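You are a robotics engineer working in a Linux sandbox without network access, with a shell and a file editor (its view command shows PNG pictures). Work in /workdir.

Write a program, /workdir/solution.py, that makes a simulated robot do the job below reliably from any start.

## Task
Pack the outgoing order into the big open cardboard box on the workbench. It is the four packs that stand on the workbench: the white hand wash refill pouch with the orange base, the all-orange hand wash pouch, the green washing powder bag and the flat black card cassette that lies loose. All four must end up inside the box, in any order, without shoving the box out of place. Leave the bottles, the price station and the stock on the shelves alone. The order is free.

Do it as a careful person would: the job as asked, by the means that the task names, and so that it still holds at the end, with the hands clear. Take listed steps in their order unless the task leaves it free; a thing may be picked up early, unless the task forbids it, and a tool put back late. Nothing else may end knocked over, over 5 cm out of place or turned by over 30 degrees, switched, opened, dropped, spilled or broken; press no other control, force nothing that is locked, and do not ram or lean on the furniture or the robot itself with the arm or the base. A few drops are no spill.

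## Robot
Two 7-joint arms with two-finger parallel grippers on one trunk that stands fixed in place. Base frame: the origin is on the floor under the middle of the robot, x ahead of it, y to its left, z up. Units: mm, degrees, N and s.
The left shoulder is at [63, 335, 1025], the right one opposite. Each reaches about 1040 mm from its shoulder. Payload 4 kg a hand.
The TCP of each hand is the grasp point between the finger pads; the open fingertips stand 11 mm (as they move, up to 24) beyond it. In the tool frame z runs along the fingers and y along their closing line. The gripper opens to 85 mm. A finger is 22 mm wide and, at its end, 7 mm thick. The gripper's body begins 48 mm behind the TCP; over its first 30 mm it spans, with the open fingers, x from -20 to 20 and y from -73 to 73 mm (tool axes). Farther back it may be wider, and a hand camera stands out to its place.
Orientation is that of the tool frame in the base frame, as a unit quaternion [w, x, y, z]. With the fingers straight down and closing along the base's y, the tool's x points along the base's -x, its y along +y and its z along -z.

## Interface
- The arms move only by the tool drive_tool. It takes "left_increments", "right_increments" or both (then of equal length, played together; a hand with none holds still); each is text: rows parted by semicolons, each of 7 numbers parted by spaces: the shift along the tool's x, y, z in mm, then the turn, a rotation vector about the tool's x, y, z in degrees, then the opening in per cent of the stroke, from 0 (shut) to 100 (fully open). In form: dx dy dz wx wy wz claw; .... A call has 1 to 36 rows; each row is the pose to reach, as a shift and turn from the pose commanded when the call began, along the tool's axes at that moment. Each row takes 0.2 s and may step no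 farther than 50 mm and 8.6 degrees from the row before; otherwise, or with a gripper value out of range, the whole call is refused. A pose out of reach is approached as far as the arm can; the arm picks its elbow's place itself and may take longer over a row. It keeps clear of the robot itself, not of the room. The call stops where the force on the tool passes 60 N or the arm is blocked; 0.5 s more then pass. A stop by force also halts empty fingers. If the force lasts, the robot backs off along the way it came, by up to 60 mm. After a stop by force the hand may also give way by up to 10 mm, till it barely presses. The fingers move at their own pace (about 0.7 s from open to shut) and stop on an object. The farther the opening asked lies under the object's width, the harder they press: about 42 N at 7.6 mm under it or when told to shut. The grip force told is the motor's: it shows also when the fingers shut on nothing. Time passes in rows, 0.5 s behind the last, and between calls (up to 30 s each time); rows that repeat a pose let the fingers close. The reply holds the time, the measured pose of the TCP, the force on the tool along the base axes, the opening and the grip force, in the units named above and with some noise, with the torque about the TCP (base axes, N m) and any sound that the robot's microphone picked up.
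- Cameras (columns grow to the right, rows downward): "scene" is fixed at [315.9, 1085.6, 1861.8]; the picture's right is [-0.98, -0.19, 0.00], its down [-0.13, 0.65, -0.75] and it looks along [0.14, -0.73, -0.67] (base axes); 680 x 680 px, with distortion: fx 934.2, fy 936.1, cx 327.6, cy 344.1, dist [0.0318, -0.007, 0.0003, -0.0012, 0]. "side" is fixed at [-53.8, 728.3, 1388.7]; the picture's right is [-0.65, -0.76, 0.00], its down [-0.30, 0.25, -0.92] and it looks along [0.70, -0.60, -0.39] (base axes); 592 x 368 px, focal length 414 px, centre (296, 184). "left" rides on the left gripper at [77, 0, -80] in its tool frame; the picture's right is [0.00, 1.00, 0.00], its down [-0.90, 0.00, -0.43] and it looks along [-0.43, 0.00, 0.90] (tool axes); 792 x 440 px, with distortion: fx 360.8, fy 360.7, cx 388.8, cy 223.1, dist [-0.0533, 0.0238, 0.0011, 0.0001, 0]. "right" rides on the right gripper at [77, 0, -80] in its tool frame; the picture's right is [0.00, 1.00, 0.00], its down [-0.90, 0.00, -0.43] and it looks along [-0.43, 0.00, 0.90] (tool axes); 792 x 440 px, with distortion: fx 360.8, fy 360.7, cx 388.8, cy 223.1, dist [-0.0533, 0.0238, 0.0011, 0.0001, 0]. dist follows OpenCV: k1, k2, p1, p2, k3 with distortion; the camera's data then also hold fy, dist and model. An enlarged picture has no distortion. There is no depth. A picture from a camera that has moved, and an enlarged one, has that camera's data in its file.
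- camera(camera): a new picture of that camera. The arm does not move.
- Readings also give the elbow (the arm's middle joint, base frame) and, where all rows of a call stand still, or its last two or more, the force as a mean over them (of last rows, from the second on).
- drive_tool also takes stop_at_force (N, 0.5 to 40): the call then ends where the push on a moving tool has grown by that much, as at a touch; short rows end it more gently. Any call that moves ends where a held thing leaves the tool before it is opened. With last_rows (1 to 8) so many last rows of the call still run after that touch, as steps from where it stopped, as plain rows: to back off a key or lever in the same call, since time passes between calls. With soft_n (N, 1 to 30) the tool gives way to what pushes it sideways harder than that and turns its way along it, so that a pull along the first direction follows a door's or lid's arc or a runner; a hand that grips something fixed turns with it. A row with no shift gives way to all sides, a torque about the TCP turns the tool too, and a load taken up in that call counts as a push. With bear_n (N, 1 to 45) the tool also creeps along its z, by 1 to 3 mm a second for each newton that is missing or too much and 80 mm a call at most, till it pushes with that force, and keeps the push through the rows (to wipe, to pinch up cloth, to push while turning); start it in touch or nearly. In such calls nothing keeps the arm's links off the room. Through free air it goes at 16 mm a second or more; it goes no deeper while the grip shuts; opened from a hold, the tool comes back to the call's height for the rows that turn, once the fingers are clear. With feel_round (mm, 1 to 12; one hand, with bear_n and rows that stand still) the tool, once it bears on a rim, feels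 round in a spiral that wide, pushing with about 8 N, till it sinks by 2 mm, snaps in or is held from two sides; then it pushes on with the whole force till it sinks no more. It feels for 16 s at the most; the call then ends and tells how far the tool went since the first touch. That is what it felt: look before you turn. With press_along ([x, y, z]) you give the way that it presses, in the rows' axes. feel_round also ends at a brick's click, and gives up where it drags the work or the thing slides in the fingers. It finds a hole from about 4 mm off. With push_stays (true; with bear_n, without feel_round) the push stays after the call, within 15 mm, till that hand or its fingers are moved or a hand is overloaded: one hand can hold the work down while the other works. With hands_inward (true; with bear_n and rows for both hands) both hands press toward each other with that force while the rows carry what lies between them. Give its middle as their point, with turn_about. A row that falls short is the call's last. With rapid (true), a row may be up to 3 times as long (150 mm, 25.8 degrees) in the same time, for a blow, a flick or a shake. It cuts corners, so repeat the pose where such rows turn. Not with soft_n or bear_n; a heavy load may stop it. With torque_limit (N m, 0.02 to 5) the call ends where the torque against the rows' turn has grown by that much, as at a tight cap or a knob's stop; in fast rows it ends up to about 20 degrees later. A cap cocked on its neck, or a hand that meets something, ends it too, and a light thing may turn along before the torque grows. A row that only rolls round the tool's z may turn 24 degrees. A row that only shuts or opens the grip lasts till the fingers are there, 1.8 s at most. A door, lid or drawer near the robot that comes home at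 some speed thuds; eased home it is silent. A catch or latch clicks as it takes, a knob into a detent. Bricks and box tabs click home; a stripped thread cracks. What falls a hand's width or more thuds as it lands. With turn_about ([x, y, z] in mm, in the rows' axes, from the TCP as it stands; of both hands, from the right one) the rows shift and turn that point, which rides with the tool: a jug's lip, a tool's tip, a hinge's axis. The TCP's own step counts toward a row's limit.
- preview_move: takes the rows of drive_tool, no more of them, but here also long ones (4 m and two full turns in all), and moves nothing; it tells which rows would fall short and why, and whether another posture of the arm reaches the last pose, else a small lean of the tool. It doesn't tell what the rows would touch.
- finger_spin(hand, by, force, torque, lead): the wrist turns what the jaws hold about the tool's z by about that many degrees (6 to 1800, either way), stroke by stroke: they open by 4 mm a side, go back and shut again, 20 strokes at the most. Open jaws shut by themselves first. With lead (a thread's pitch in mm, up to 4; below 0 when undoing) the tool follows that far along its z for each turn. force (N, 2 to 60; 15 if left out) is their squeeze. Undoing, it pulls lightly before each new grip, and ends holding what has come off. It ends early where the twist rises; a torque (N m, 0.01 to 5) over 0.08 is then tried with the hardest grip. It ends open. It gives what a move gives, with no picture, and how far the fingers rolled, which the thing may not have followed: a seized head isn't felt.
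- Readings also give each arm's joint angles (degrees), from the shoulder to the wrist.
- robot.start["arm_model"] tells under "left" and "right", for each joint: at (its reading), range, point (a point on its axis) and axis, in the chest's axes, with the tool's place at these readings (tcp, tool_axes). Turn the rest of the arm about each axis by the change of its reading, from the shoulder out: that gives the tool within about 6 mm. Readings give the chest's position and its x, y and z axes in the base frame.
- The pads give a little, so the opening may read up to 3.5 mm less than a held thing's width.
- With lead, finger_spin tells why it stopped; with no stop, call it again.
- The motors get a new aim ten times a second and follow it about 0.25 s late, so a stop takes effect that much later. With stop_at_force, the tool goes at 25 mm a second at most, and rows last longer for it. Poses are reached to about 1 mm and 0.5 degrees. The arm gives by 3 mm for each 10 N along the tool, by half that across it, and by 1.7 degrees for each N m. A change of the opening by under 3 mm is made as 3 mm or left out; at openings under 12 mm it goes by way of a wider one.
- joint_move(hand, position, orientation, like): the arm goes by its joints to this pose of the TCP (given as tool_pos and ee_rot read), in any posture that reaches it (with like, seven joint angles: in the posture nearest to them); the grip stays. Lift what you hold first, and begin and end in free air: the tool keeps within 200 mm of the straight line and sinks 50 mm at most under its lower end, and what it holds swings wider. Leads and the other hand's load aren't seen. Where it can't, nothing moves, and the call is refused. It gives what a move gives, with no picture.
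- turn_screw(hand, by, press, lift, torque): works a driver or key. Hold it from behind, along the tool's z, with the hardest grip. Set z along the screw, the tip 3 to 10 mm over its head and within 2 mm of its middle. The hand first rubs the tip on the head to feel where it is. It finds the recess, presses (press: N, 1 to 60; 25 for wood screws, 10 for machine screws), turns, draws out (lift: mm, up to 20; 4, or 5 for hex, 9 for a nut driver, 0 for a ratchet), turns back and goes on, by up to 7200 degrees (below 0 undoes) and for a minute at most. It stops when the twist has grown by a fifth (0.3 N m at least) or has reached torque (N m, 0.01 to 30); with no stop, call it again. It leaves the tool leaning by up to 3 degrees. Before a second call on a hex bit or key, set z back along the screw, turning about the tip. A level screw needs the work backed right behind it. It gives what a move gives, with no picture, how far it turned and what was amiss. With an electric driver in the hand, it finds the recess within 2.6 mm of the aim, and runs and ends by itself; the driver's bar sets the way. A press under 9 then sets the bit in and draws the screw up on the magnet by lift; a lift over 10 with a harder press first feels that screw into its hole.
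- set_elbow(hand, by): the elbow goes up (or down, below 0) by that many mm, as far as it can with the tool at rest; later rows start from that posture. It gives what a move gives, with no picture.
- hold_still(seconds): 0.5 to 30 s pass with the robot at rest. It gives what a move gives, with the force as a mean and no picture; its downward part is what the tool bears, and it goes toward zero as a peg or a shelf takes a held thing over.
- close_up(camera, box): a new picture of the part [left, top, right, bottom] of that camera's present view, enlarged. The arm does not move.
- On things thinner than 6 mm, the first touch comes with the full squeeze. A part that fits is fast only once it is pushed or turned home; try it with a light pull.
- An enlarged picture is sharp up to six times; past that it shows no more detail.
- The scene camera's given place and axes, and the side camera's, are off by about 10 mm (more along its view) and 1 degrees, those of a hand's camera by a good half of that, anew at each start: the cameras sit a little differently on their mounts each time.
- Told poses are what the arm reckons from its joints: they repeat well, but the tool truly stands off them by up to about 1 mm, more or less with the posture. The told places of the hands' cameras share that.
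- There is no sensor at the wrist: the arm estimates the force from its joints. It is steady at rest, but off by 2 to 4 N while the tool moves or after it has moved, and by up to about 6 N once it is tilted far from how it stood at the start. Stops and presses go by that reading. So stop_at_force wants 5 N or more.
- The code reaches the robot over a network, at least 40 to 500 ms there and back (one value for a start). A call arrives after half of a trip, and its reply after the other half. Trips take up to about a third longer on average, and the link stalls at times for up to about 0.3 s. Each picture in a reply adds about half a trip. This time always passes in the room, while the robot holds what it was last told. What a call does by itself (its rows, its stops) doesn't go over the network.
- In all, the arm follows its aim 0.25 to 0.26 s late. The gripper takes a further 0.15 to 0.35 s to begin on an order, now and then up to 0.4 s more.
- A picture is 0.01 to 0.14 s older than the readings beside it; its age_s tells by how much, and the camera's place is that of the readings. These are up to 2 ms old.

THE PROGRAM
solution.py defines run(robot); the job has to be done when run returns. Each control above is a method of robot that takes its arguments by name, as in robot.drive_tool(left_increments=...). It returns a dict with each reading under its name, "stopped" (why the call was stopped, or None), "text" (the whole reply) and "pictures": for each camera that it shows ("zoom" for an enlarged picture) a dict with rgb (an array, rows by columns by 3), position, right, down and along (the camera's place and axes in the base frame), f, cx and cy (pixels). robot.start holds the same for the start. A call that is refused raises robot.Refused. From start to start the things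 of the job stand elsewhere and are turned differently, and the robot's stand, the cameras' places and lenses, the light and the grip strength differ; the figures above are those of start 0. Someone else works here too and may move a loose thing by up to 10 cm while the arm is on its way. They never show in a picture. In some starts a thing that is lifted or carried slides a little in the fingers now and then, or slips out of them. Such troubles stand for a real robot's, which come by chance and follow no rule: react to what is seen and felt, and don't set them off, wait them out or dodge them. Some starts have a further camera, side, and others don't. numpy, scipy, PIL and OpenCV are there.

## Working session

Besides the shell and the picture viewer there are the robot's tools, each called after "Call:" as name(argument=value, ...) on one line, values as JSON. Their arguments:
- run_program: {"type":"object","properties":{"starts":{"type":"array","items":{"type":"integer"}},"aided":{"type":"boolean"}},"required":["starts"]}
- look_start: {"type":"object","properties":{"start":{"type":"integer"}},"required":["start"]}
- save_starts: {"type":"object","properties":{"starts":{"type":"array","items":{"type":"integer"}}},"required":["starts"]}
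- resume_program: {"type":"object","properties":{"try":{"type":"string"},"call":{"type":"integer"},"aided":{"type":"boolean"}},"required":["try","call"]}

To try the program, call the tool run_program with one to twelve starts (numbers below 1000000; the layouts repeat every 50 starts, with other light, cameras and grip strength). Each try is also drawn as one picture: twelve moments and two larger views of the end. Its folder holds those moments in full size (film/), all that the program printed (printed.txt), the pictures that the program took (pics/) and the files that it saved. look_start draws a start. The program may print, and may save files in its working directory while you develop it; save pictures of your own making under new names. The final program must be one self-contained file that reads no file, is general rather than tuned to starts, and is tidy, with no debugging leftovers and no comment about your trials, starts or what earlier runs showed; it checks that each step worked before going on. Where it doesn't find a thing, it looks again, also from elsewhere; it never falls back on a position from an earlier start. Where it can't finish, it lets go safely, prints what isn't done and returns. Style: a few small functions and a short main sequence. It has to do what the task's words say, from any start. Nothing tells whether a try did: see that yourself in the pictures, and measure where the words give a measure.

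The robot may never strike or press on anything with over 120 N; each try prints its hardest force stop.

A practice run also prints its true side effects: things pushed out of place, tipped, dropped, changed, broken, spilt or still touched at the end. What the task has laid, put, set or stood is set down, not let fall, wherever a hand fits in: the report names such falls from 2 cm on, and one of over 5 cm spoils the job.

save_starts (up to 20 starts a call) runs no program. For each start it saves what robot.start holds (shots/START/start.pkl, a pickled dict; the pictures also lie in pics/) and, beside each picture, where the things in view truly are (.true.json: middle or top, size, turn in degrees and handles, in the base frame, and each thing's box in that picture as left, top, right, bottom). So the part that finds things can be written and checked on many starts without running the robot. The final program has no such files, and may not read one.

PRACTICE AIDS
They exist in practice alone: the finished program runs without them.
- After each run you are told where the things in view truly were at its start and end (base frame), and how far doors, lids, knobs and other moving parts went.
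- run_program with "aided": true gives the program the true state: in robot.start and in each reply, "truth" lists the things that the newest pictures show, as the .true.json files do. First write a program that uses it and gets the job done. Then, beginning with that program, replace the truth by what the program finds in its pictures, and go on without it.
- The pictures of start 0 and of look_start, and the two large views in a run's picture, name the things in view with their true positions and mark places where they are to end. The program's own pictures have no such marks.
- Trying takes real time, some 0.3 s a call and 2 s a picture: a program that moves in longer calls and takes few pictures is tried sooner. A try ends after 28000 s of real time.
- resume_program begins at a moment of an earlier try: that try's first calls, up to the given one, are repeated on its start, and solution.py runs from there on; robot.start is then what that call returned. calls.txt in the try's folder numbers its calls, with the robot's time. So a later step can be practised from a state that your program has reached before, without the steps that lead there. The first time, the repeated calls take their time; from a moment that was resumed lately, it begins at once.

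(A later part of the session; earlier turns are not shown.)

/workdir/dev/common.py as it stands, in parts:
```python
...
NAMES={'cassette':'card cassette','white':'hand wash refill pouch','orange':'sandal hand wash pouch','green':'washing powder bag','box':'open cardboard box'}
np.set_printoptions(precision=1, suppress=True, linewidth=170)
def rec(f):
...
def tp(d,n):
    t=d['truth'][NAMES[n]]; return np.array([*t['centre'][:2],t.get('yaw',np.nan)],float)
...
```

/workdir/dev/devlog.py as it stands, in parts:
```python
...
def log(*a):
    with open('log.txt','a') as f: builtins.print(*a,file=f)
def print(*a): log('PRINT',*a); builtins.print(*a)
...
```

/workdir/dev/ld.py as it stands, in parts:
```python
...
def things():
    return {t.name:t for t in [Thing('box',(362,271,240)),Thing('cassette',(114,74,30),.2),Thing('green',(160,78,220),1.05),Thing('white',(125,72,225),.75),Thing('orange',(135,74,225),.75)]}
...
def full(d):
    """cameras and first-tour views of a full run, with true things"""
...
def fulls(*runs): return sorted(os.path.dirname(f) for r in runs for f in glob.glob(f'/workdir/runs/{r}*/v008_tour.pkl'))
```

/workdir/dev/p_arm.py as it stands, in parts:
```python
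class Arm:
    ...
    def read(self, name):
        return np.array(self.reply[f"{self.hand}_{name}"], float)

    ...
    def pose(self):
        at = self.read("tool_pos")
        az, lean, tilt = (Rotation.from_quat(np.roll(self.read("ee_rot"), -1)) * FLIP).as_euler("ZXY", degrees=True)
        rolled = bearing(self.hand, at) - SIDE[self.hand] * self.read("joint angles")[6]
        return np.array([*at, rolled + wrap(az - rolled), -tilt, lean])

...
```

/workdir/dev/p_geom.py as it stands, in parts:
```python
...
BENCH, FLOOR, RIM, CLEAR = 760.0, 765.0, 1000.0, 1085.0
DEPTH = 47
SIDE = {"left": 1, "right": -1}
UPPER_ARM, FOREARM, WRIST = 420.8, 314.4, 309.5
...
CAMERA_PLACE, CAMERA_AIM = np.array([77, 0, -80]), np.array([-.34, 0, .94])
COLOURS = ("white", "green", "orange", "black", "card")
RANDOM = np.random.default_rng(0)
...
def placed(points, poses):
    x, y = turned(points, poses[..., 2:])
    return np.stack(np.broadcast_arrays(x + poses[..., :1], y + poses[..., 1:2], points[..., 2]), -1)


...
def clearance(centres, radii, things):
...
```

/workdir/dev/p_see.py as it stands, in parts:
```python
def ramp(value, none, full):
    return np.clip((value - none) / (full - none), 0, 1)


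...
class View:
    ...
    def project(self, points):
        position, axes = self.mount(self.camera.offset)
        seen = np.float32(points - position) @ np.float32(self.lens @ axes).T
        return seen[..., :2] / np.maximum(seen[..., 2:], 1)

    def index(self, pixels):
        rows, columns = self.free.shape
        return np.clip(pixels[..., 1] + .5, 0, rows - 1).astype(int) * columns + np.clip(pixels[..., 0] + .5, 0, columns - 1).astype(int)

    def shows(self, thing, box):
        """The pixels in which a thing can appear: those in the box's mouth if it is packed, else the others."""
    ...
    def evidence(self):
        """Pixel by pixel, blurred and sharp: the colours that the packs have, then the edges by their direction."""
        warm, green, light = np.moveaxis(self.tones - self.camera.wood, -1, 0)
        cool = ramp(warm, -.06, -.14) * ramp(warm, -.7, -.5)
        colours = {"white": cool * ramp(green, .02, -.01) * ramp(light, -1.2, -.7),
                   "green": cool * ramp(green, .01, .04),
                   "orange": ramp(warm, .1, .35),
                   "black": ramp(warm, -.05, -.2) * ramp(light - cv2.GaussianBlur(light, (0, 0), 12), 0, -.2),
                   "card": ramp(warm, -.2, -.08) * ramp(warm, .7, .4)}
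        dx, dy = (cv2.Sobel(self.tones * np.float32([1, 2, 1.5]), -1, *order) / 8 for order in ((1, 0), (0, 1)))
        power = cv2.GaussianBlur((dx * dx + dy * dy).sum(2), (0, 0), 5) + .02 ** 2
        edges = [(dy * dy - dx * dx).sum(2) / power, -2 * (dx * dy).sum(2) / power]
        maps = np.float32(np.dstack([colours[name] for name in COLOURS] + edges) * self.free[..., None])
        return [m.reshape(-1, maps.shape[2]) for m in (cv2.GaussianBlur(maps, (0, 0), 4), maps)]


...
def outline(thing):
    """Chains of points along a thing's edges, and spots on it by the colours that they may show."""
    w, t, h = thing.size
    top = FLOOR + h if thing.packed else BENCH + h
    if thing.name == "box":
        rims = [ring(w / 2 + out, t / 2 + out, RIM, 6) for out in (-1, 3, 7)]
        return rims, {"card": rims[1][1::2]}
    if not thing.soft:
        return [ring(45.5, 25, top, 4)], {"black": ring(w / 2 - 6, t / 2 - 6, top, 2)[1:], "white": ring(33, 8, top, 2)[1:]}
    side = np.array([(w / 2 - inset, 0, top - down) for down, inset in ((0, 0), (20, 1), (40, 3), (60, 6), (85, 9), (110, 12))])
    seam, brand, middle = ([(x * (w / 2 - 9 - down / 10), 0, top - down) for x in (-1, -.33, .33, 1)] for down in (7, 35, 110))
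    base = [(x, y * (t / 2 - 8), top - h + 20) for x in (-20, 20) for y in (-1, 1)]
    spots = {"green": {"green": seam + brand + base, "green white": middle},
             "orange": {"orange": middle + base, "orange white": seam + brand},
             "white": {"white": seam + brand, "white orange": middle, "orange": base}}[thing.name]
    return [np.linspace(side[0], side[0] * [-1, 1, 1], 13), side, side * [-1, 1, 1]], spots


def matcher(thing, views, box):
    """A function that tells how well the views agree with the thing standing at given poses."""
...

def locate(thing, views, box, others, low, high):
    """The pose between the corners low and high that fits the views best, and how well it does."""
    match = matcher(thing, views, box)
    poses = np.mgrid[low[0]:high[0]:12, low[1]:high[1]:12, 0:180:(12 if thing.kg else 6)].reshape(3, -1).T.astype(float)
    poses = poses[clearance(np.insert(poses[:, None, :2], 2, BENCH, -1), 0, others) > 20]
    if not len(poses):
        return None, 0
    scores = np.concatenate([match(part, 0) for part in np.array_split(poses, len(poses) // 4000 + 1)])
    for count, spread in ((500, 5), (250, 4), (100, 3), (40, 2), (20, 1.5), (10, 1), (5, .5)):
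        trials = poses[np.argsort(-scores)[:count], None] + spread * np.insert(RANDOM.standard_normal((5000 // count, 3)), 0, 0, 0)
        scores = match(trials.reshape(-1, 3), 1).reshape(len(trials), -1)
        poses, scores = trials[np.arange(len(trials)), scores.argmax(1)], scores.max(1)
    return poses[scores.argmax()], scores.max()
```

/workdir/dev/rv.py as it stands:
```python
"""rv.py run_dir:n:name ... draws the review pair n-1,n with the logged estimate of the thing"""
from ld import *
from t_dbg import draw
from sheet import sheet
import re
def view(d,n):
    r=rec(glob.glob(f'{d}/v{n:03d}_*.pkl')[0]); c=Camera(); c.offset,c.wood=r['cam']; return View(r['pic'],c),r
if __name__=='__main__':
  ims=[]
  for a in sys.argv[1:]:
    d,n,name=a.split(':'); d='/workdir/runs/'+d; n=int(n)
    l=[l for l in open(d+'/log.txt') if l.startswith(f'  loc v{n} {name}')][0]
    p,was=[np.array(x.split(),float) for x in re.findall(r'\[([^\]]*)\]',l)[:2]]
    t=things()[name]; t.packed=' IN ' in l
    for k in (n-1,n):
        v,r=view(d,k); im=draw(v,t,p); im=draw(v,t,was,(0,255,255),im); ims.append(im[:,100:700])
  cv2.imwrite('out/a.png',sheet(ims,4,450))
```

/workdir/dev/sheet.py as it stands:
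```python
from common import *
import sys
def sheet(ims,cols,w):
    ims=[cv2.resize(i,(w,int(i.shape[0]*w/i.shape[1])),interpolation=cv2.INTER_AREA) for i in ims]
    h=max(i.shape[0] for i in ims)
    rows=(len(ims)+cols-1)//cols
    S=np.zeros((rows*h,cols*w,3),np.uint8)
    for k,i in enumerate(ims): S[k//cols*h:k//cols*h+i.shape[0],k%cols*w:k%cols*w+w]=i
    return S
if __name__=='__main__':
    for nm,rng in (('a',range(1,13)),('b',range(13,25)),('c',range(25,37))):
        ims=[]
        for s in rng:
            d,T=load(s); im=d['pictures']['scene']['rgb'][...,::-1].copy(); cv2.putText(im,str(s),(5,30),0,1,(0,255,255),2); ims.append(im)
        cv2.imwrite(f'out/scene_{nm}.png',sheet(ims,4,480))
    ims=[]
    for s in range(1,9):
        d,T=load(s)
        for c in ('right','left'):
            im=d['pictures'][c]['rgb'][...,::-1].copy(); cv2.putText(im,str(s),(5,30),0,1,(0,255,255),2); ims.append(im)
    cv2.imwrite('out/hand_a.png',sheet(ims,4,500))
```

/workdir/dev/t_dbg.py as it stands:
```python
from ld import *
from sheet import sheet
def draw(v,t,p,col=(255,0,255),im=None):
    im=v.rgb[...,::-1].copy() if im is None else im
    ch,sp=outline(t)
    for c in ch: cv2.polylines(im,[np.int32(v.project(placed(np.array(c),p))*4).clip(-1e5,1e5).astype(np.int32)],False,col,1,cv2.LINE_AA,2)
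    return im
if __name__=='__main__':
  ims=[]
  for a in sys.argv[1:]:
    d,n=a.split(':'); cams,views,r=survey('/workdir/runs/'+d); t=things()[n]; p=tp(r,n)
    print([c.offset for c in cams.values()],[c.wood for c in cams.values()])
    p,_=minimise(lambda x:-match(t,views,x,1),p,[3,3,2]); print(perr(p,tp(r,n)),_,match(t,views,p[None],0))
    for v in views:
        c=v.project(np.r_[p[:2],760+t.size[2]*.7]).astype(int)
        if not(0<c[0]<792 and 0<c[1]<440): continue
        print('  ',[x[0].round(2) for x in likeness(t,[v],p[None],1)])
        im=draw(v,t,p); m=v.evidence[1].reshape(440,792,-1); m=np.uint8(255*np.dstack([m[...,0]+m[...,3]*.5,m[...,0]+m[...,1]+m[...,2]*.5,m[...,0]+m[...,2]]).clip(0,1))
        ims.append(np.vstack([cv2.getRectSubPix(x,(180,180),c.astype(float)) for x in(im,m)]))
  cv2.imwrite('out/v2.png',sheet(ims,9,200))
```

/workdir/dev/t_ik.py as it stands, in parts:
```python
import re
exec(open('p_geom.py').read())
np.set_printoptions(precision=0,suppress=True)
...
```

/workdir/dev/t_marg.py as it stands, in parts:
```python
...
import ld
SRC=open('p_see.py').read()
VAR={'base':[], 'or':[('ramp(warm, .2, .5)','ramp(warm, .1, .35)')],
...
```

View /workdir/dev/out/a.png

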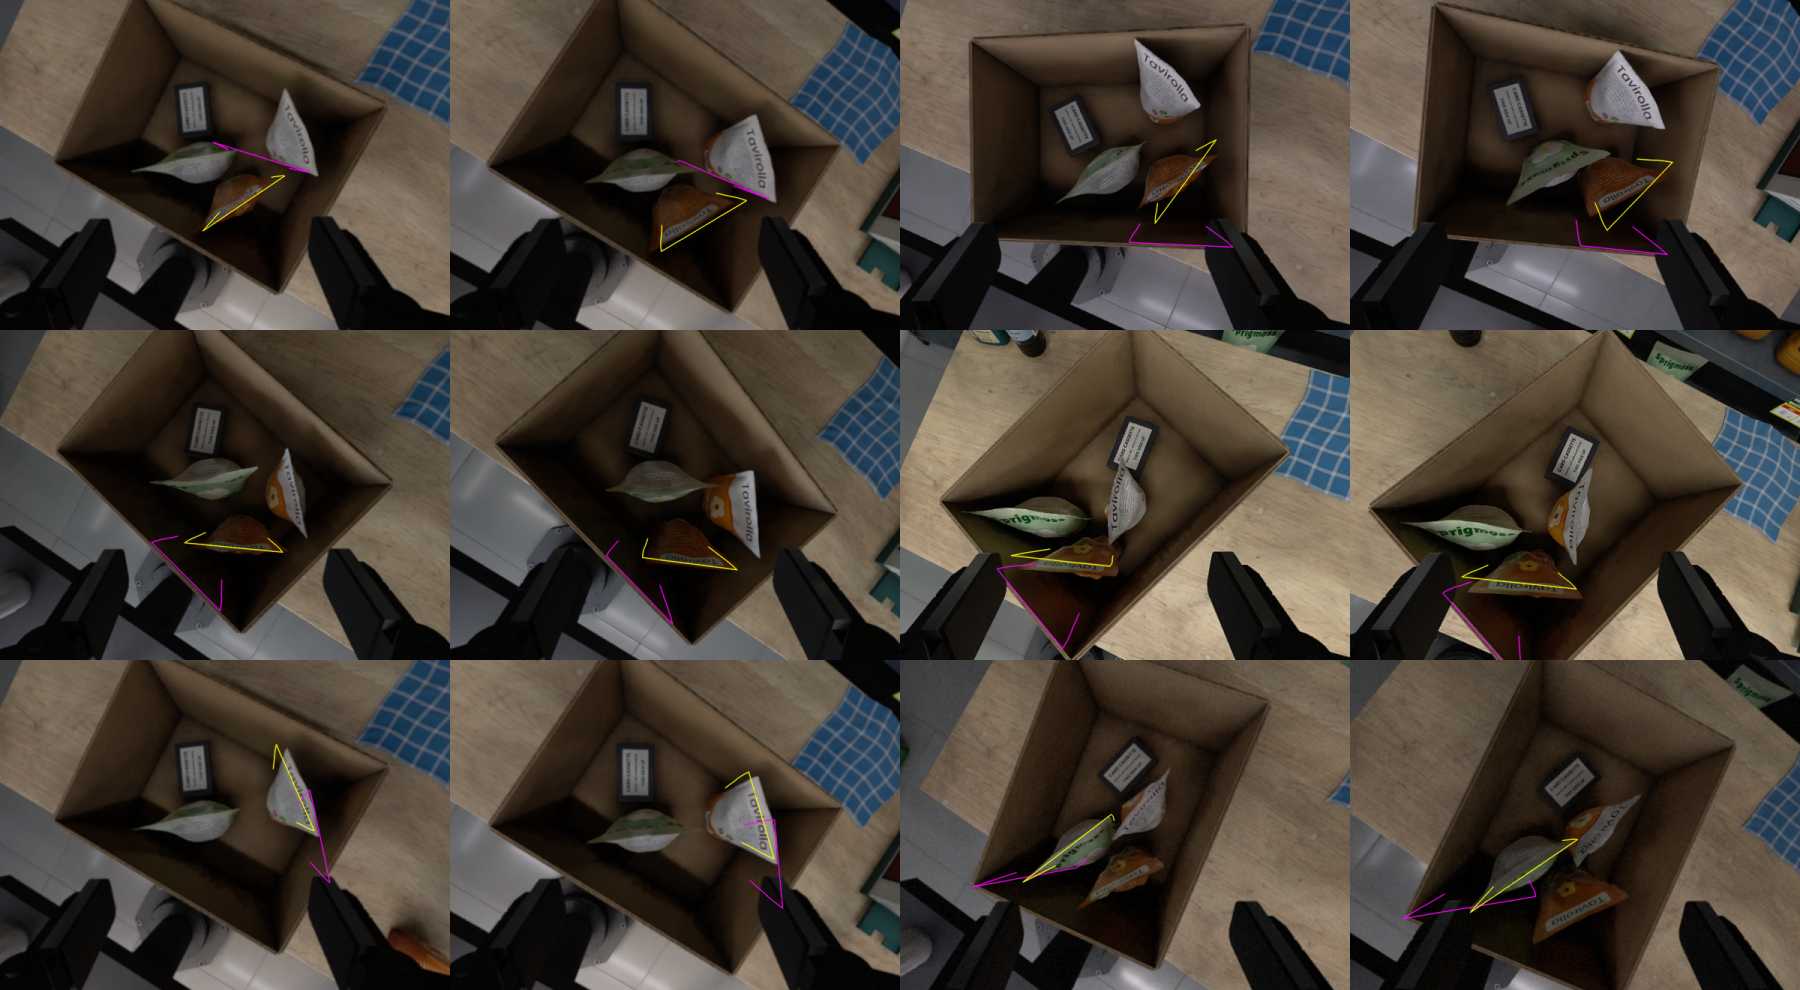

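```bash
cd /workdir/dev && cp p_*.py bak/ && python - <<'E'
import re
s=open('p_see.py').read()
old=s[s.index('def locate('):]
new='''def locate(thing, views, box, others, near, span):
    """The pose within a span of a given one that fits the views best, and how well it does."""
    match = matcher(thing, views, box)
    steps = [np.linspace(-half, half, int(half / step) * 2 + 3) for half, step in zip(span, (12, 12, 12 if thing.kg else 6))]
    poses = near + np.stack(np.meshgrid(*steps), -1).reshape(-1, 3)
    feet = placed(np.array([(x * (thing.size[0] / 2 - 30), 0, BENCH) for x in (-1, 0, 1)]), poses)
    poses = poses[(clearance(feet, 0, others) > 20) & (abs(poses - BENCH_MIDDLE) <= BENCH_SPAN)[:, :2].all(1)]
    if not len(poses):
        return None, 0
    scores = np.concatenate([match(part, 0) for part in np.array_split(poses, len(poses) // 4000 + 1)])
    for count, spread in ((500, 5), (250, 4), (100, 3), (40, 2), (20, 1.5), (10, 1), (5, .5)):
        trials = poses[np.argsort(-scores)[:count], None] + spread * np.insert(RANDOM.standard_normal((5000 // count, 3)), 0, 0, 0)
        trials = np.clip(trials, near - span, near + span)
        scores = match(trials.reshape(-1, 3), 1).reshape(len(trials), -1)
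        poses, scores = trials[np.arange(len(trials)), scores.argmax(1)], scores.max(1)
    return poses[scores.argmax()], scores.max()
'''
s=s.replace(old,new)
s=s.replace("return [m.reshape(-1, maps.shape[2]) for m in","return [np.float16(m).reshape(-1, maps.shape[2]) for m in")
open('p_see.py','w').write(s)
s=open('p_geom.py').read()
s=s.replace("DEPTH = 47\n","BENCH_MIDDLE, BENCH_SPAN = np.array([665, 0, 0]), np.array([335, 720, 96])\nDEPTH = 47\n")
open('p_geom.py','w').write(s)
E
cat > t_rev.py <<'E'
from rv import *
import time
out=[]
for d in sorted(g for r in sys.argv[1:] for g in glob.glob(f'/workdir/runs/{r}*')):
    L=open(d+'/log.txt').read().split('\n'); ns=sorted(int(f.split('/')[-1][1:4]) for f in glob.glob(d+'/v*_review.pkl'))[1::2]; row=[]
    for n in ns:
        (a,_),(b,r)=view(d,n-1),view(d,n); T=things()
        for name,p,pk in r['things']: T[name].pose,T[name].packed=p,pk
        box=T['box']; box.pose=tp(r,'box')
        for name in ('cassette','green','white','orange'):
            t=T[name]; tr=tp(r,name); others=[box]+[o for o in T.values() if o.packed and o is not t]
            for o in others[1:]: o.pose=np.r_[tp(r,o.name)[:2],o.pose[2]]
            was=t.packed; t.packed=True
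            p,s=locate(t,[a,b],box,others,box.pose,np.array([200,200,96]))
            e=np.linalg.norm(p[:2]-tr[:2]) if p is not None else np.nan
            if was and t.soft:
                p2,s2=locate(t,[a,b],box,others,t.pose,np.array([30,30,20])); e2=np.linalg.norm(p2[:2]-tr[:2]) if p2 is not None else np.nan
                row.append(f'{name[0].upper()}{s:.1f}/{e:.0f}({s2:.1f}/{e2:.0f})')
            elif was: row.append(f'C{s:.1f}/{e:.0f}')
            else: row.append(f'{name[0]}{s:.1f}')
            t.packed=was
        row.append('|')
    print(d.split('/')[-1],' '.join(row),flush=True)
E
export OMP_NUM_THREADS=1; (python t_rev.py 051 053_start34 053_start29 053_start26 > out/r1.txt & python t_rev.py 052 > out/r2.txt; wait); cat out/r1.txt out/r2.txt
```

```text
051_start10 C3.1/0 g0.1 w0.5 o1.3 | C2.7/0 G0.3/22(0.3/22) w0.5 o1.2 | C2.7/2 G0.5/32(0.5/30) W1.2/4(1.2/4) o0.9 | C2.7/2 G0.5/34(0.5/15) W1.2/5(1.2/4) O1.6/3(1.6/4) |
051_start11 C3.3/1 g0.1 w0.5 o1.1 | C3.3/2 G0.9/2(0.9/1) w0.6 o1.1 | C2.8/3 G1.5/2(1.6/2) W1.1/4(1.1/4) o1.2 | C2.8/2 G1.5/2(1.5/2) W1.1/3(1.1/3) O1.2/220(1.0/17) |
051_start12 C3.2/2 g0.1 w0.4 o0.9 | C2.9/1 G0.8/3(0.8/3) w0.4 o1.0 | C2.6/3 G0.8/3(0.8/3) W1.0/62(0.9/7) o0.8 | C2.7/3 G0.8/3(0.8/3) W1.0/63(1.0/6) O1.0/4(1.0/3) |
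051_start13 C2.9/1 g0.1 w0.4 o0.9 | C2.8/1 G0.8/3(0.8/2) w0.5 o0.7 | C3.6/1 G1.0/34(1.0/34) w0.5 O1.4/1(1.3/1) | C3.5/1 G1.1/3(1.1/3) W1.2/5(1.2/5) O1.5/1(1.5/1) |
051_start18 C3.0/2 g0.1 w0.6 o1.5 | C2.9/2 G1.6/2(1.6/2) w0.6 o1.3 | C2.7/4 G2.0/5(2.0/5) W1.1/2(1.1/2) o1.0 | C2.5/4 G2.0/5(2.0/5) W1.0/3(1.0/3) O1.3/23(1.3/22) |
051_start35 C3.8/1 g0.1 w0.5 o1.2 | C3.7/1 G1.1/4(1.1/5) w0.5 o1.1 | C3.4/2 G1.7/9(1.7/9) W1.1/3(1.1/2) o1.5 | C3.4/2 G1.6/8(1.6/8) W1.1/3(1.1/3) O1.5/257(1.3/2) |
053_start26 C3.5/3 g0.1 w0.4 o0.8 | C3.2/3 G1.5/3(1.5/3) w0.3 o0.8 | C3.2/1 G1.4/10(1.4/11) W1.3/57(1.0/9) o0.8 | C3.2/2 G1.4/11(1.3/11) W1.2/57(1.0/9) O1.2/6(1.2/6) |
053_start29 C3.5/2 g0.1 w0.5 o0.9 | C3.5/2 G1.1/4(1.1/4) w0.6 o1.0 | C3.1/2 G0.9/4(0.9/4) W0.9/2(0.9/2) o1.0 | C2.9/2 G0.9/2(0.9/2) W1.0/1(1.0/1) O1.1/7(1.1/7) |
053_start34 C3.5/3 g0.1 w0.6 o1.2 | C3.2/2 g0.9 W0.8/0(0.8/4) o1.2 | C3.4/3 g0.9 W0.8/7(0.8/7) O1.4/2(1.4/19) |
052_start14 C2.1/1 g0.1 w0.4 o1.0 | C2.0/1 G1.0/5(1.0/6) w0.5 o1.1 | C2.4/2 G1.0/2(1.0/2) W1.0/4(0.9/4) o1.2 | C2.4/1 G0.8/3(0.8/3) W1.0/3(1.0/4) O1.6/3(1.6/3) |
052_start15 C3.4/1 g0.1 w0.6 o1.4 | C3.1/1 G1.9/3(1.9/3) w0.9 o1.4 | C2.4/2 G2.1/2(2.1/2) W1.7/6(1.7/5) o0.9 | C2.1/1 G2.2/2(2.1/2) W1.6/5(1.6/5) O1.0/19(1.0/3) |
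052_start16 C2.7/2 g0.1 w0.5 o1.2 | C2.5/2 G0.5/15(0.5/15) w0.5 o1.3 | C2.3/2 G0.8/1(0.8/2) W1.1/5(1.1/5) o1.1 | C2.3/2 G0.8/2(0.8/2) W1.2/6(1.2/6) O1.3/2(1.3/2) |
052_start17 C3.3/2 g0.1 w0.5 o1.3 | C3.4/2 G0.4/29(0.4/29) w0.5 o1.2 | C3.6/4 G0.6/10(0.6/10) W1.6/4(1.6/4) o0.9 | C3.6/4 G0.6/27(0.6/27) W1.7/5(1.7/4) O1.3/10(1.3/10) |
052_start19 C3.0/2 g0.1 w0.4 o0.8 | C3.0/2 G0.6/5(0.6/5) w0.4 o0.8 | C3.0/2 G0.6/2(0.6/2) W1.5/10(1.5/10) o1.5 | C3.0/2 G0.6/3(0.6/3) W1.4/10(1.4/10) O1.4/4(1.4/4) |
052_start20 C3.6/1 g0.1 w0.5 o1.2 | C3.3/1 G0.9/6(0.9/6) w0.5 o1.2 | C3.3/2 G0.8/5(0.8/5) w0.4 O1.4/2(1.4/3) | C3.0/2 G0.8/8(0.8/7) W0.9/13(0.9/13) O1.4/3(1.5/3) |
052_start21 C3.3/4 g0.1 w0.4 o0.9 | C3.1/3 G0.6/5(0.6/6) w0.4 o0.9 | C3.3/4 G0.9/5(0.9/4) W1.0/5(1.0/5) o1.9 | C3.3/4 G1.0/7(1.0/7) W0.9/2(0.9/5) O1.3/8(1.3/7) |
052_start23 C3.6/2 g0.1 w0.6 o1.6 | C3.3/2 G0.7/7(0.7/7) w0.6 o1.6 | C3.0/3 G0.6/6(0.6/6) W2.2/4(2.2/4) o0.9 | C3.0/1 G0.6/4(0.6/4) W2.2/4(2.2/4) O1.3/2(1.3/2) |
```

```bash
cd /workdir/dev && cat > t_or.py <<'E'
from rv import *
from sheet import sheet
ims=[]
for d in sorted(g for r in sys.argv[1:] for g in glob.glob(f'/workdir/runs/{r}*')):
    ns=sorted(int(f.split('/')[-1][1:4]) for f in glob.glob(d+'/v*_review.pkl'))
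    if len(ns)<8: continue
    v,r=view(d,ns[-1]); T=things(); box=T['box']; box.pose=tp(r,'box'); t=T['orange']; t.packed=True
    pose=[p for n,p,_ in r['things'] if n=='orange'][0]; pose=np.r_[tp(r,'orange')[:2],pose[2]]
    ch,sp=outline(t); at=v.index(v.project(placed(np.array(sp['orange']),pose))); w=(v.tones-v.camera.wood).reshape(-1,3)
    v0,r0=view(d,ns[1]); w0=(v0.tones-v0.camera.wood).reshape(-1,3)[v0.shows(t,box)>0]
    print(d.split('/')[-1],'orange warm',np.round(np.percentile(w[at,0],[20,50,80]),2).tolist(),'green',np.round(np.median(w[at,1]),2),'light',np.round(np.median(w[at,2]),2),'| box warm',np.round(np.percentile(w0[:,0],[50,90,99]),2).tolist(),np.round(np.percentile(w0[:,1],[10,50,90]),2).tolist())
    ims+= [v.rgb[:,100:700,::-1],cv2.applyColorMap(np.uint8(np.clip(w[:,0].reshape(440,792)/1.2,0,1)*255),cv2.COLORMAP_JET)[:,100:700]]
cv2.imwrite('out/a.png',sheet(ims[:24],6,300))
E
export OMP_NUM_THREADS=1; sed -i 's/precision=1/precision=2/' common.py; python t_or.py 051 052
```

```text
051_start10 orange warm [0.76, 1.18, 1.5] green 0.19 light -1.34 | box warm [0.17, 0.64, 0.75] [-0.01, 0.01, 0.04]
051_start11 orange warm [0.05, 0.82, 1.39] green 0.11 light -1.48 | box warm [0.28, 0.48, 0.66] [-0.02, 0.01, 0.03]
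051_start12 orange warm [0.37, 0.7, 1.06] green 0.04 light -1.09 | box warm [0.29, 0.54, 0.66] [-0.07, 0.01, 0.03]
051_start13 orange warm [0.62, 0.89, 1.21] green 0.04 light -1.04 | box warm [0.26, 0.54, 0.74] [-0.03, 0.01, 0.04]
051_start18 orange warm [0.84, 1.37, 1.79] green 0.23 light -1.14 | box warm [0.24, 0.6, 0.75] [-0.02, 0.01, 0.04]
051_start35 orange warm [0.15, 0.5, 1.04] green 0.0 light -1.06 | box warm [0.33, 0.54, 0.73] [-0.03, 0.02, 0.06]
052_start14 orange warm [0.48, 0.99, 1.07] green 0.08 light -0.96 | box warm [0.28, 0.49, 0.64] [-0.08, 0.01, 0.04]
052_start15 orange warm [0.01, 0.9, 1.6] green 0.02 light -1.36 | box warm [0.3, 0.47, 0.56] [-0.05, 0.01, 0.03]
052_start16 orange warm [0.21, 0.69, 1.1] green -0.01 light -1.39 | box warm [0.35, 0.59, 0.65] [-0.05, -0.0, 0.03]
052_start17 orange warm [0.32, 0.75, 0.95] green 0.01 light -1.13 | box warm [0.32, 0.57, 0.68] [-0.06, 0.01, 0.04]
052_start19 orange warm [0.58, 1.04, 1.14] green -0.02 light -1.44 | box warm [0.26, 0.5, 0.63] [-0.06, 0.0, 0.02]
052_start20 orange warm [0.62, 0.94, 1.1] green 0.13 light -0.58 | box warm [0.27, 0.56, 0.72] [-0.04, 0.01, 0.04]
052_start21 orange warm [0.47, 0.71, 1.19] green 0.02 light -1.02 | box warm [0.32, 0.5, 0.65] [-0.06, -0.0, 0.03]
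052_start23 orange warm [0.43, 0.89, 1.12] green 0.05 light -1.48 | box warm [0.38, 0.54, 0.61] [-0.06, -0.0, 0.03]
```

View /workdir/dev/out/a.png

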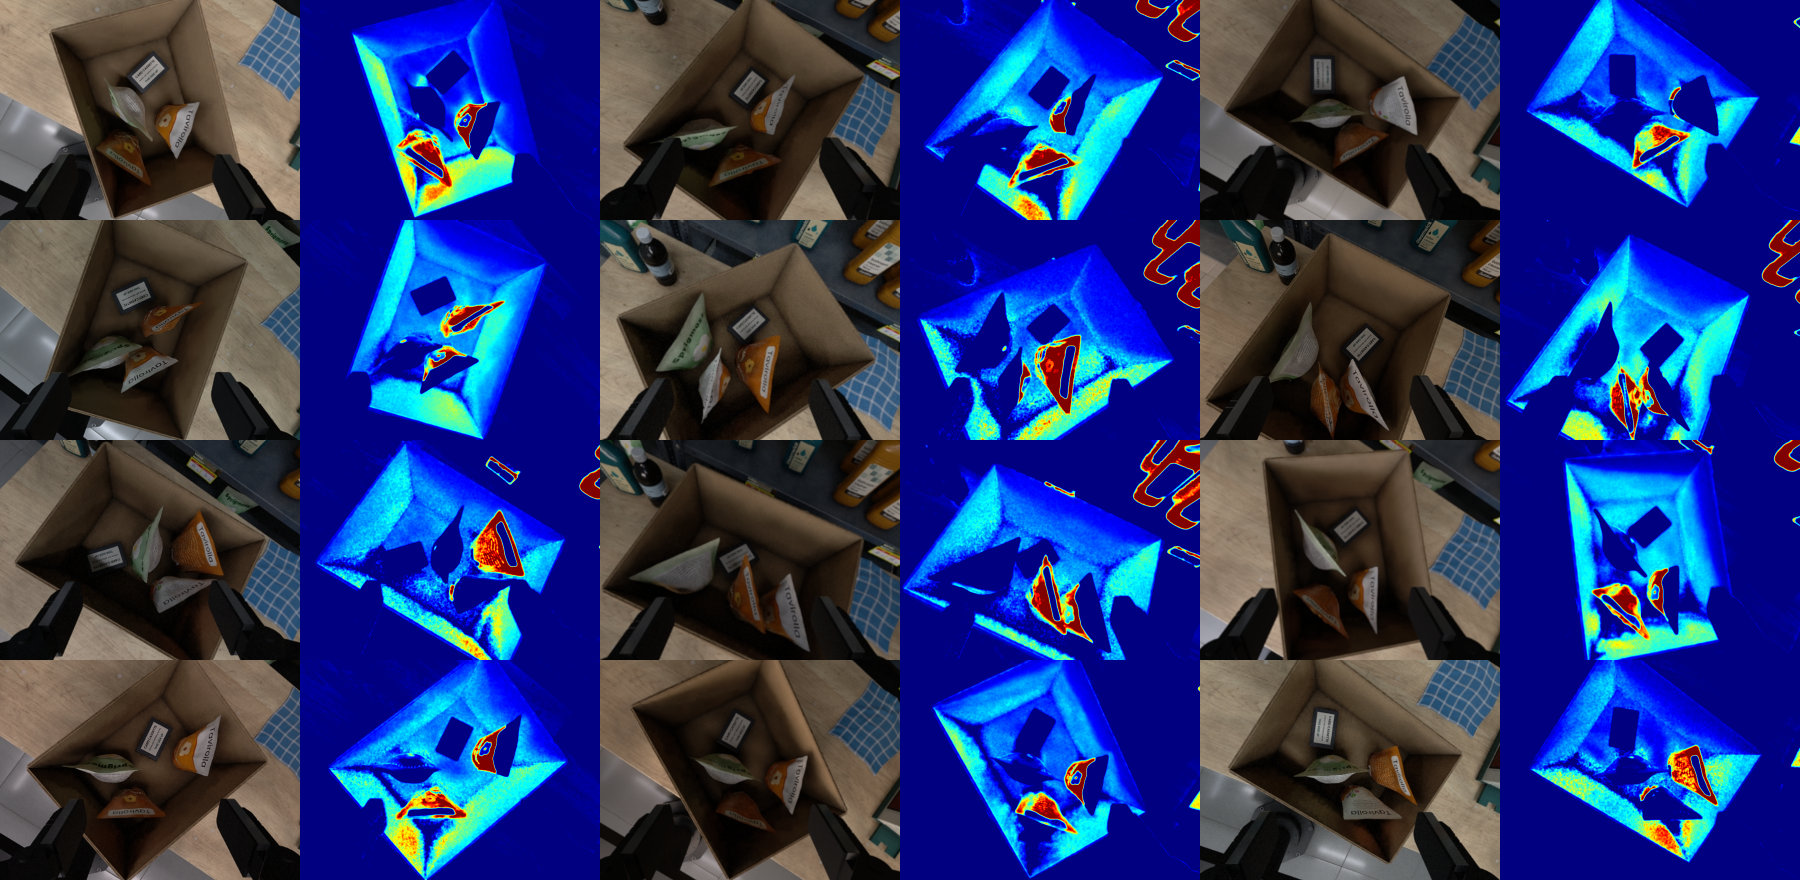

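```bash
cd /workdir/dev && python - <<'E'
s=open('p_see.py').read()
s=s.replace('''                   "orange": ramp(warm, .1, .35),
''','''                   "orange": ramp(warm, .1, .35),
                   "vivid": ramp(warm, .55, .9),
''')
s=s.replace('''    spots = {"green": {"green": seam + brand + base, "green white": middle},
             "orange": {"orange": middle + base, "orange white": seam + brand},
             "white": {"white": seam + brand, "white orange": middle, "orange": base}}[thing.name]
''','''    orange = "vivid" if thing.packed else "orange"
    spots = {"green": {"green": seam + brand + base, "green white": middle},
             "orange": {orange: middle + base, f"{orange} white": seam + brand},
             "white": {"white": seam + brand, f"white {orange}": middle, orange: base}}[thing.name]
''')
open('p_see.py','w').write(s)
s=open('p_geom.py').read()
s=s.replace('"orange", "black", "card")','"orange", "vivid", "black", "card")')
open('p_geom.py','w').write(s)
E
export OMP_NUM_THREADS=1; (python t_rev.py 051 053_start34 053_start29 053_start26 > out/r1.txt & python t_rev.py 052 > out/r2.txt; wait); cat out/r1.txt out/r2.txt | sed -E 's/[Ccg][0-9.]+(\/[0-9]+)? //g; s/G[0-9./]+\([0-9./]+\) //g'
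```

```text
051_start10 w0.2 o0.2 | w0.1 o0.2 | W0.9/5(0.9/5) o0.3 | W1.0/4(1.0/4) O1.3/3(1.3/3) |
051_start11 w0.2 o0.2 | w0.1 o0.1 | W1.0/4(1.0/4) o0.2 | W1.0/3(1.0/3) O0.7/5(0.7/5) |
051_start12 w0.1 o0.2 | w0.1 o0.1 | W0.9/9(0.9/9) o0.3 | W0.9/7(0.9/7) O0.7/4(0.7/4) |
051_start13 w0.2 o0.2 | w0.2 o0.1 | w0.2 O0.9/1(0.9/1) | W0.7/1(0.7/1) O1.0/1(1.0/1) |
051_start18 w0.2 o0.3 | w0.2 o0.2 | W0.9/3(0.9/3) o0.3 | W0.6/1(0.6/1) O1.1/22(1.1/21) |
051_start35 w0.2 o0.2 | w0.2 o0.2 | W0.9/3(0.9/3) o0.3 | W0.9/4(0.9/4) O0.9/3(0.9/3) |
053_start26 w0.1 o0.1 | w0.1 o0.1 | W0.9/9(0.9/9) o0.2 | W0.8/11(0.8/11) O0.7/6(0.8/7) |
053_start29 w0.2 o0.2 | w0.1 o0.2 | W0.8/2(0.8/3) o0.2 | W0.9/6(0.9/6) O0.7/4(0.7/4) |
053_start34 w0.2 o0.4 | W0.7/0(0.6/0) o0.3 | W0.7/3(0.6/4) O1.1/19(1.1/19) |
052_start14 w0.2 o0.1 | w0.2 o0.1 | W0.9/5(0.9/5) o0.5 | W0.9/4(0.9/3) O1.4/3(1.4/3) |
052_start15 w0.2 o0.1 | w0.4 o0.2 | W1.3/6(1.3/5) o0.3 | W1.4/5(1.4/5) O0.8/12(0.7/3) |
052_start16 w0.1 o0.1 | w0.1 o0.1 | W0.9/5(0.9/3) o0.2 | W0.8/4(0.8/4) O1.0/4(1.0/4) |
052_start17 w0.2 o0.2 | w0.1 o0.1 | W1.3/5(1.3/5) o0.3 | W1.4/5(1.4/5) O0.9/11(0.9/10) |
052_start19 w0.1 o0.1 | w0.1 o0.1 | W1.1/10(1.1/10) o0.3 | W1.0/9(1.1/10) O1.1/5(1.1/5) |
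052_start20 w0.1 o0.2 | w0.1 o0.2 | w0.3 O1.2/2(1.2/2) | W0.7/8(0.7/9) O1.2/3(1.2/4) |
052_start21 w0.1 o0.6 | w0.2 o0.1 | W0.9/2(0.9/2) o0.2 | W0.9/9(0.9/9) O0.9/7(0.9/7) |
052_start23 w0.1 o0.1 | w0.1 o0.1 | W1.9/4(1.9/4) o0.4 | W1.8/4(1.8/4) O1.0/3(1.0/3) |
```

```bash
cd /workdir/dev && cat > t_gr.py <<'E'
from rv import *
from sheet import sheet
ims=[]
for d in ['051_start10','052_start17','052_start16','052_start19','052_start23','051_start13']:
    d='/workdir/runs/'+d
    ns=sorted(int(f.split('/')[-1][1:4]) for f in glob.glob(d+'/v*_review.pkl'))
    v,r=view(d,ns[3]); w=(v.tones-v.camera.wood)
    J=lambda x:cv2.applyColorMap(np.uint8(np.clip(x,0,1)*255),cv2.COLORMAP_JET)[:,100:700]
    ims+= [np.uint8(np.clip(v.rgb[:,100:700,::-1]*1.8,0,255)),J(w[...,0]+.5),J(w[...,1]*4+.5)]
cv2.imwrite('out/a.png',sheet(ims[:24],6,300))
E
export OMP_NUM_THREADS=1; python t_gr.py
```

```text
(no output)
```

View /workdir/dev/out/a.png

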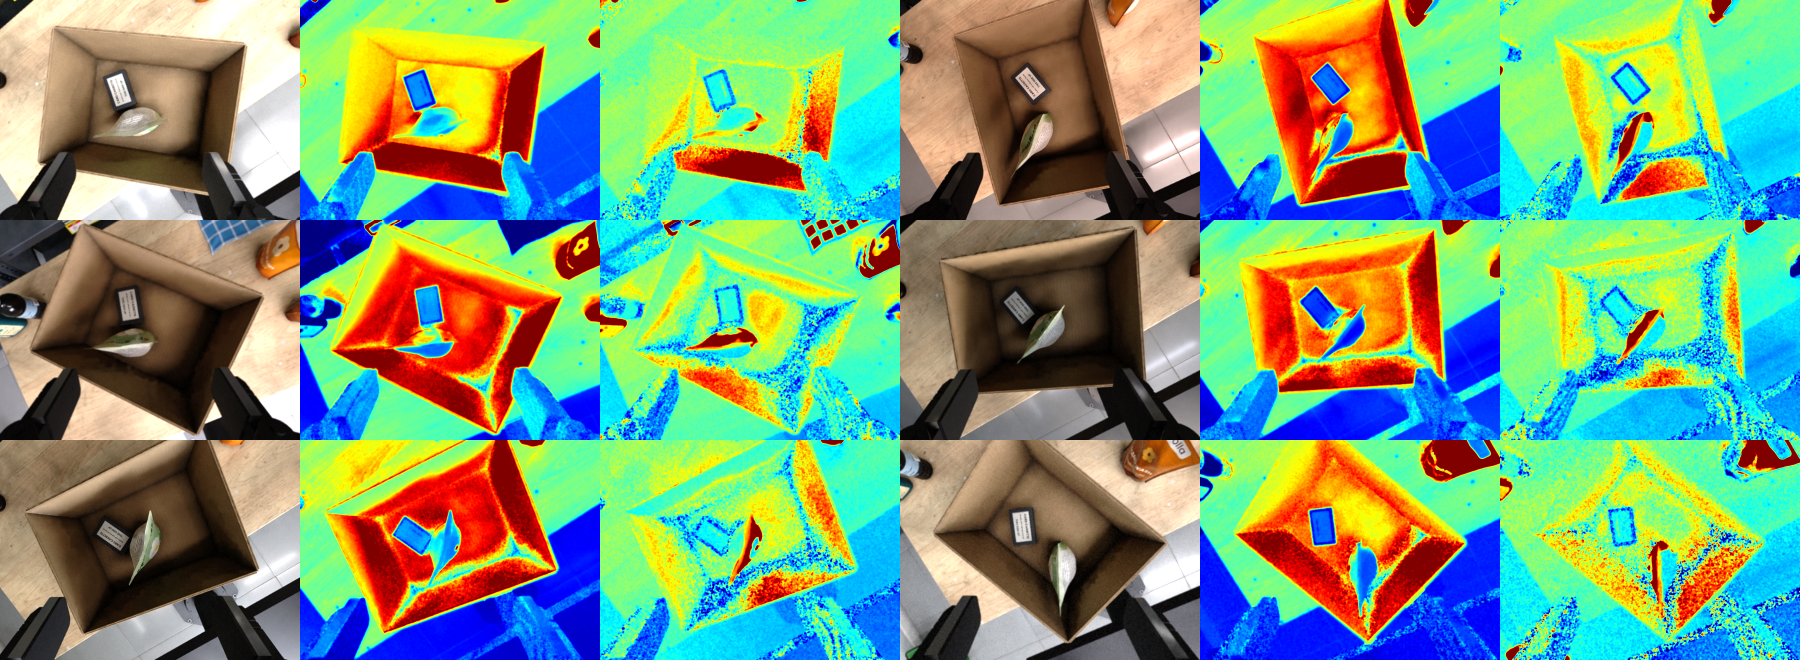

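```bash
cd /workdir/dev && python - <<'E'
s=open('p_see.py').read()
s=s.replace('''"green": cool * ramp(green, .01, .04),''','''"green": np.maximum(cool * ramp(green, .01, .04), ramp(warm, .35, .15) * ramp(green, .05, .1)),''')
open('p_see.py','w').write(s)
E
export OMP_NUM_THREADS=1; (python t_rev.py 051 053_start34 053_start29 053_start26 > out/r1.txt & python t_rev.py 052 > out/r2.txt; wait); cat out/r1.txt out/r2.txt | sed -E 's/[Ccwo][0-9.]+(\/[0-9]+)? //g; s/[WO][0-9./]+\([0-9./]+\) //g'; cat t_marg.py
```

```text
051_start10 g0.1 | G0.3/22(0.3/22) | G0.5/32(0.5/14) | G0.6/15(0.5/15) |
051_start11 g0.1 | G1.0/2(1.1/2) | G1.6/2(1.6/2) | G1.5/2(1.6/2) |
051_start12 g0.1 | G1.3/2(1.3/2) | G1.3/3(1.3/3) | G1.2/2(1.2/2) |
051_start13 g0.1 | G1.2/2(1.2/3) | G1.2/1(1.2/1) | G1.5/3(1.5/3) |
051_start18 g0.1 | G1.7/2(1.7/4) | G2.3/6(2.3/6) | G2.2/5(2.3/5) |
051_start35 g0.1 | G1.4/1(1.4/1) | G2.0/9(2.0/5) | G1.8/4(1.8/4) |
053_start26 g0.1 | G1.6/3(1.7/3) | G1.4/10(1.4/10) | G1.5/11(1.5/11) |
053_start29 g0.1 | G1.2/3(1.2/3) | G1.1/4(1.1/4) | G1.2/2(1.1/2) |
053_start34 g0.1 | g1.0 | g1.3 |
052_start14 g0.1 | G1.1/6(1.1/4) | G1.1/2(1.1/3) | G0.9/3(0.9/3) |
052_start15 g0.1 | G2.0/3(2.0/3) | G2.1/2(2.1/2) | G2.3/2(2.3/2) |
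052_start16 g0.1 | G0.8/9(0.8/9) | G1.2/1(1.2/1) | G1.2/2(1.2/2) |
052_start17 g0.1 | G0.9/3(0.9/3) | G1.0/1(1.0/1) | G0.9/2(0.9/1) |
052_start19 g0.1 | G1.1/5(1.1/5) | G0.9/5(0.9/5) | G0.9/3(0.9/3) |
052_start20 g0.1 | G1.4/6(1.4/6) | G1.2/5(1.2/5) | G1.2/8(1.2/9) |
052_start21 g0.1 | G0.9/6(0.9/6) | G1.2/5(1.2/5) | G1.2/6(1.2/6) |
052_start23 g0.1 | G0.9/8(0.9/8) | G0.9/6(0.8/5) | G0.8/5(0.8/5) |
from ld import *
import ld
SRC=open('p_see.py').read()
VAR={'base':[], 'or':[('ramp(warm, .2, .5)','ramp(warm, .1, .35)')],
 'or+fl':[('ramp(warm, .2, .5)','ramp(warm, .1, .35)'),('colours_seen + .05','colours_seen + .12')],
 'or+cool':[('ramp(warm, .2, .5)','ramp(warm, .1, .35)'),('ramp(warm, -.08, -.18)','ramp(warm, -.06, -.14)')]}
def one(a):
    d,var=a; s=SRC
    for x,y in VAR[var]: assert x in s; s=s.replace(x,y)
    exec(s,ld.__dict__)
    cams,views,T=ld.full(d); out=[]
    for n in('white','orange','green'):
        t=T[n]; p,s=ld.locate(t,views,T['box'],[],t.pose[:2]-20,t.pose[:2]+25)
        q,f=ld.locate(t,views,T['box'],list(T.values()),(330,-720),(1000,720))
        out+=[s,f]
    return out
from multiprocessing import Pool
D=fulls('030','031','045'); D=[d for d in D if not d.endswith(('045_start5','045_start8'))]
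np.set_printoptions(precision=2)
with Pool(2) as P:
    for var in sys.argv[1:] or VAR:
        R=np.array(P.map(one,[(d,var) for d in D]))
        for k,n in enumerate('wog'): print(var,n,'true',np.sort(R[:,2*k])[[0,1,2,3,8]],'false',np.sort(R[:,2*k+1])[::-1][[0,1,2,8]],'ratio',np.sort(R[:,2*k]/R[:,2*k+1])[:4],flush=True)
```

```bash
cd /workdir/dev && cat > t_marg.py <<'E'
from ld import *
import ld
def one(d):
    cams,views,T=ld.full(d); out=[]
    for n in('white','orange','green','cassette'):
        t=T[n]; p,s=ld.locate(t,views,T['box'],[],t.pose,np.array([20,20,20]))
        q,f=ld.locate(t,views,T['box'],list(T.values()),BENCH_MIDDLE,BENCH_SPAN)
        out+=[s,f,q[0],q[1]]
    return out
from multiprocessing import Pool
D=fulls(*sys.argv[1:]); D=[d for d in D if os.path.exists(d+'/v000_start.pkl')]
np.set_printoptions(precision=2,suppress=True)
with Pool(2) as P:
    R=np.array(P.map(one,D)); pickle.dump((D,R),open('out/marg.pkl','wb'))
    for k,n in enumerate('wogc'):
        o=np.argsort(-R[:,4*k+1])[:6]
        print(n,'true',np.sort(R[:,4*k])[[0,1,2,3,4,len(D)//2]],'false',np.sort(R[:,4*k+1])[::-1][[0,1,2,3,len(D)//2]],'ratio',np.sort(R[:,4*k]/R[:,4*k+1])[:4],'at',R[o,4*k+2:4*k+4].round().astype(int).tolist(),flush=True)
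E
export OMP_NUM_THREADS=1; time python t_marg.py 030 031 045 051 052 053
```

```text
Still running in the background as job /tmp/bash_jobs.1000/0d4697463df4 (pid 14386).
```

```bash
J=/tmp/bash_jobs.1000/0d4697463df4; cat $J/stdout $J/stderr; cat $J/rc 2>/dev/null; ps aux --sort=-%cpu | head -5 | cut -c1-160; free -m
```

```text
w true [0.54 0.55 0.59 0.74 0.78 1.23] false [0.47 0.46 0.45 0.45 0.4 ] ratio [1.3  1.35 1.4  1.77] at [[943, -589], [942, -590], [457, -214], [457, -216], [895, -568], [820, -556]]
o true [0.59 0.6  0.6  0.66 0.68 0.96] false [0.76 0.71 0.69 0.67 0.41] ratio [0.9  1.25 1.29 1.33] at [[789, -80], [824, -14], [774, -35], [898, -46], [791, 137], [736, 55]]
g true [0.9  0.91 0.91 0.97 1.1  1.63] false [0.67 0.67 0.65 0.64 0.55] ratio [1.56 1.58 1.58 1.65] at [[977, 720], [778, 406], [983, 720], [979, 720], [986, 719], [977, 719]]
c true [1.01 1.33 1.35 1.49 1.56 2.11] false [0.85 0.84 0.82 0.82 0.71] ratio [1.48 2.02 2.09 2.17] at [[808, -624], [757, -574], [810, -572], [757, -628], [809, -579], [809, -577]]

real	11m21.190s
user	19m21.054s
sys	0m9.942s
0
USER       PID %CPU %MEM    VSZ   RSS TTY      STAT START   TIME COMMAND
root         1  0.4  0.3  65632 13684 ?        S<Ll Dec27   2:42 /process_api --firecracker-init --addr 0.0.0.0:2024 --max-ws-buffer-size 32768 --block-local-co
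root     11674  0.2  0.0      0     0 ?        I    01:40   0:08 [kdamond.0]
root        51  0.2  0.0      0     0 ?        S    Dec27   1:27 [kswapd0]
               total        used        free      shared  buff/cache   available
Mem:            3984         300        3738          13         139        3683
Swap:              0           0           0
```

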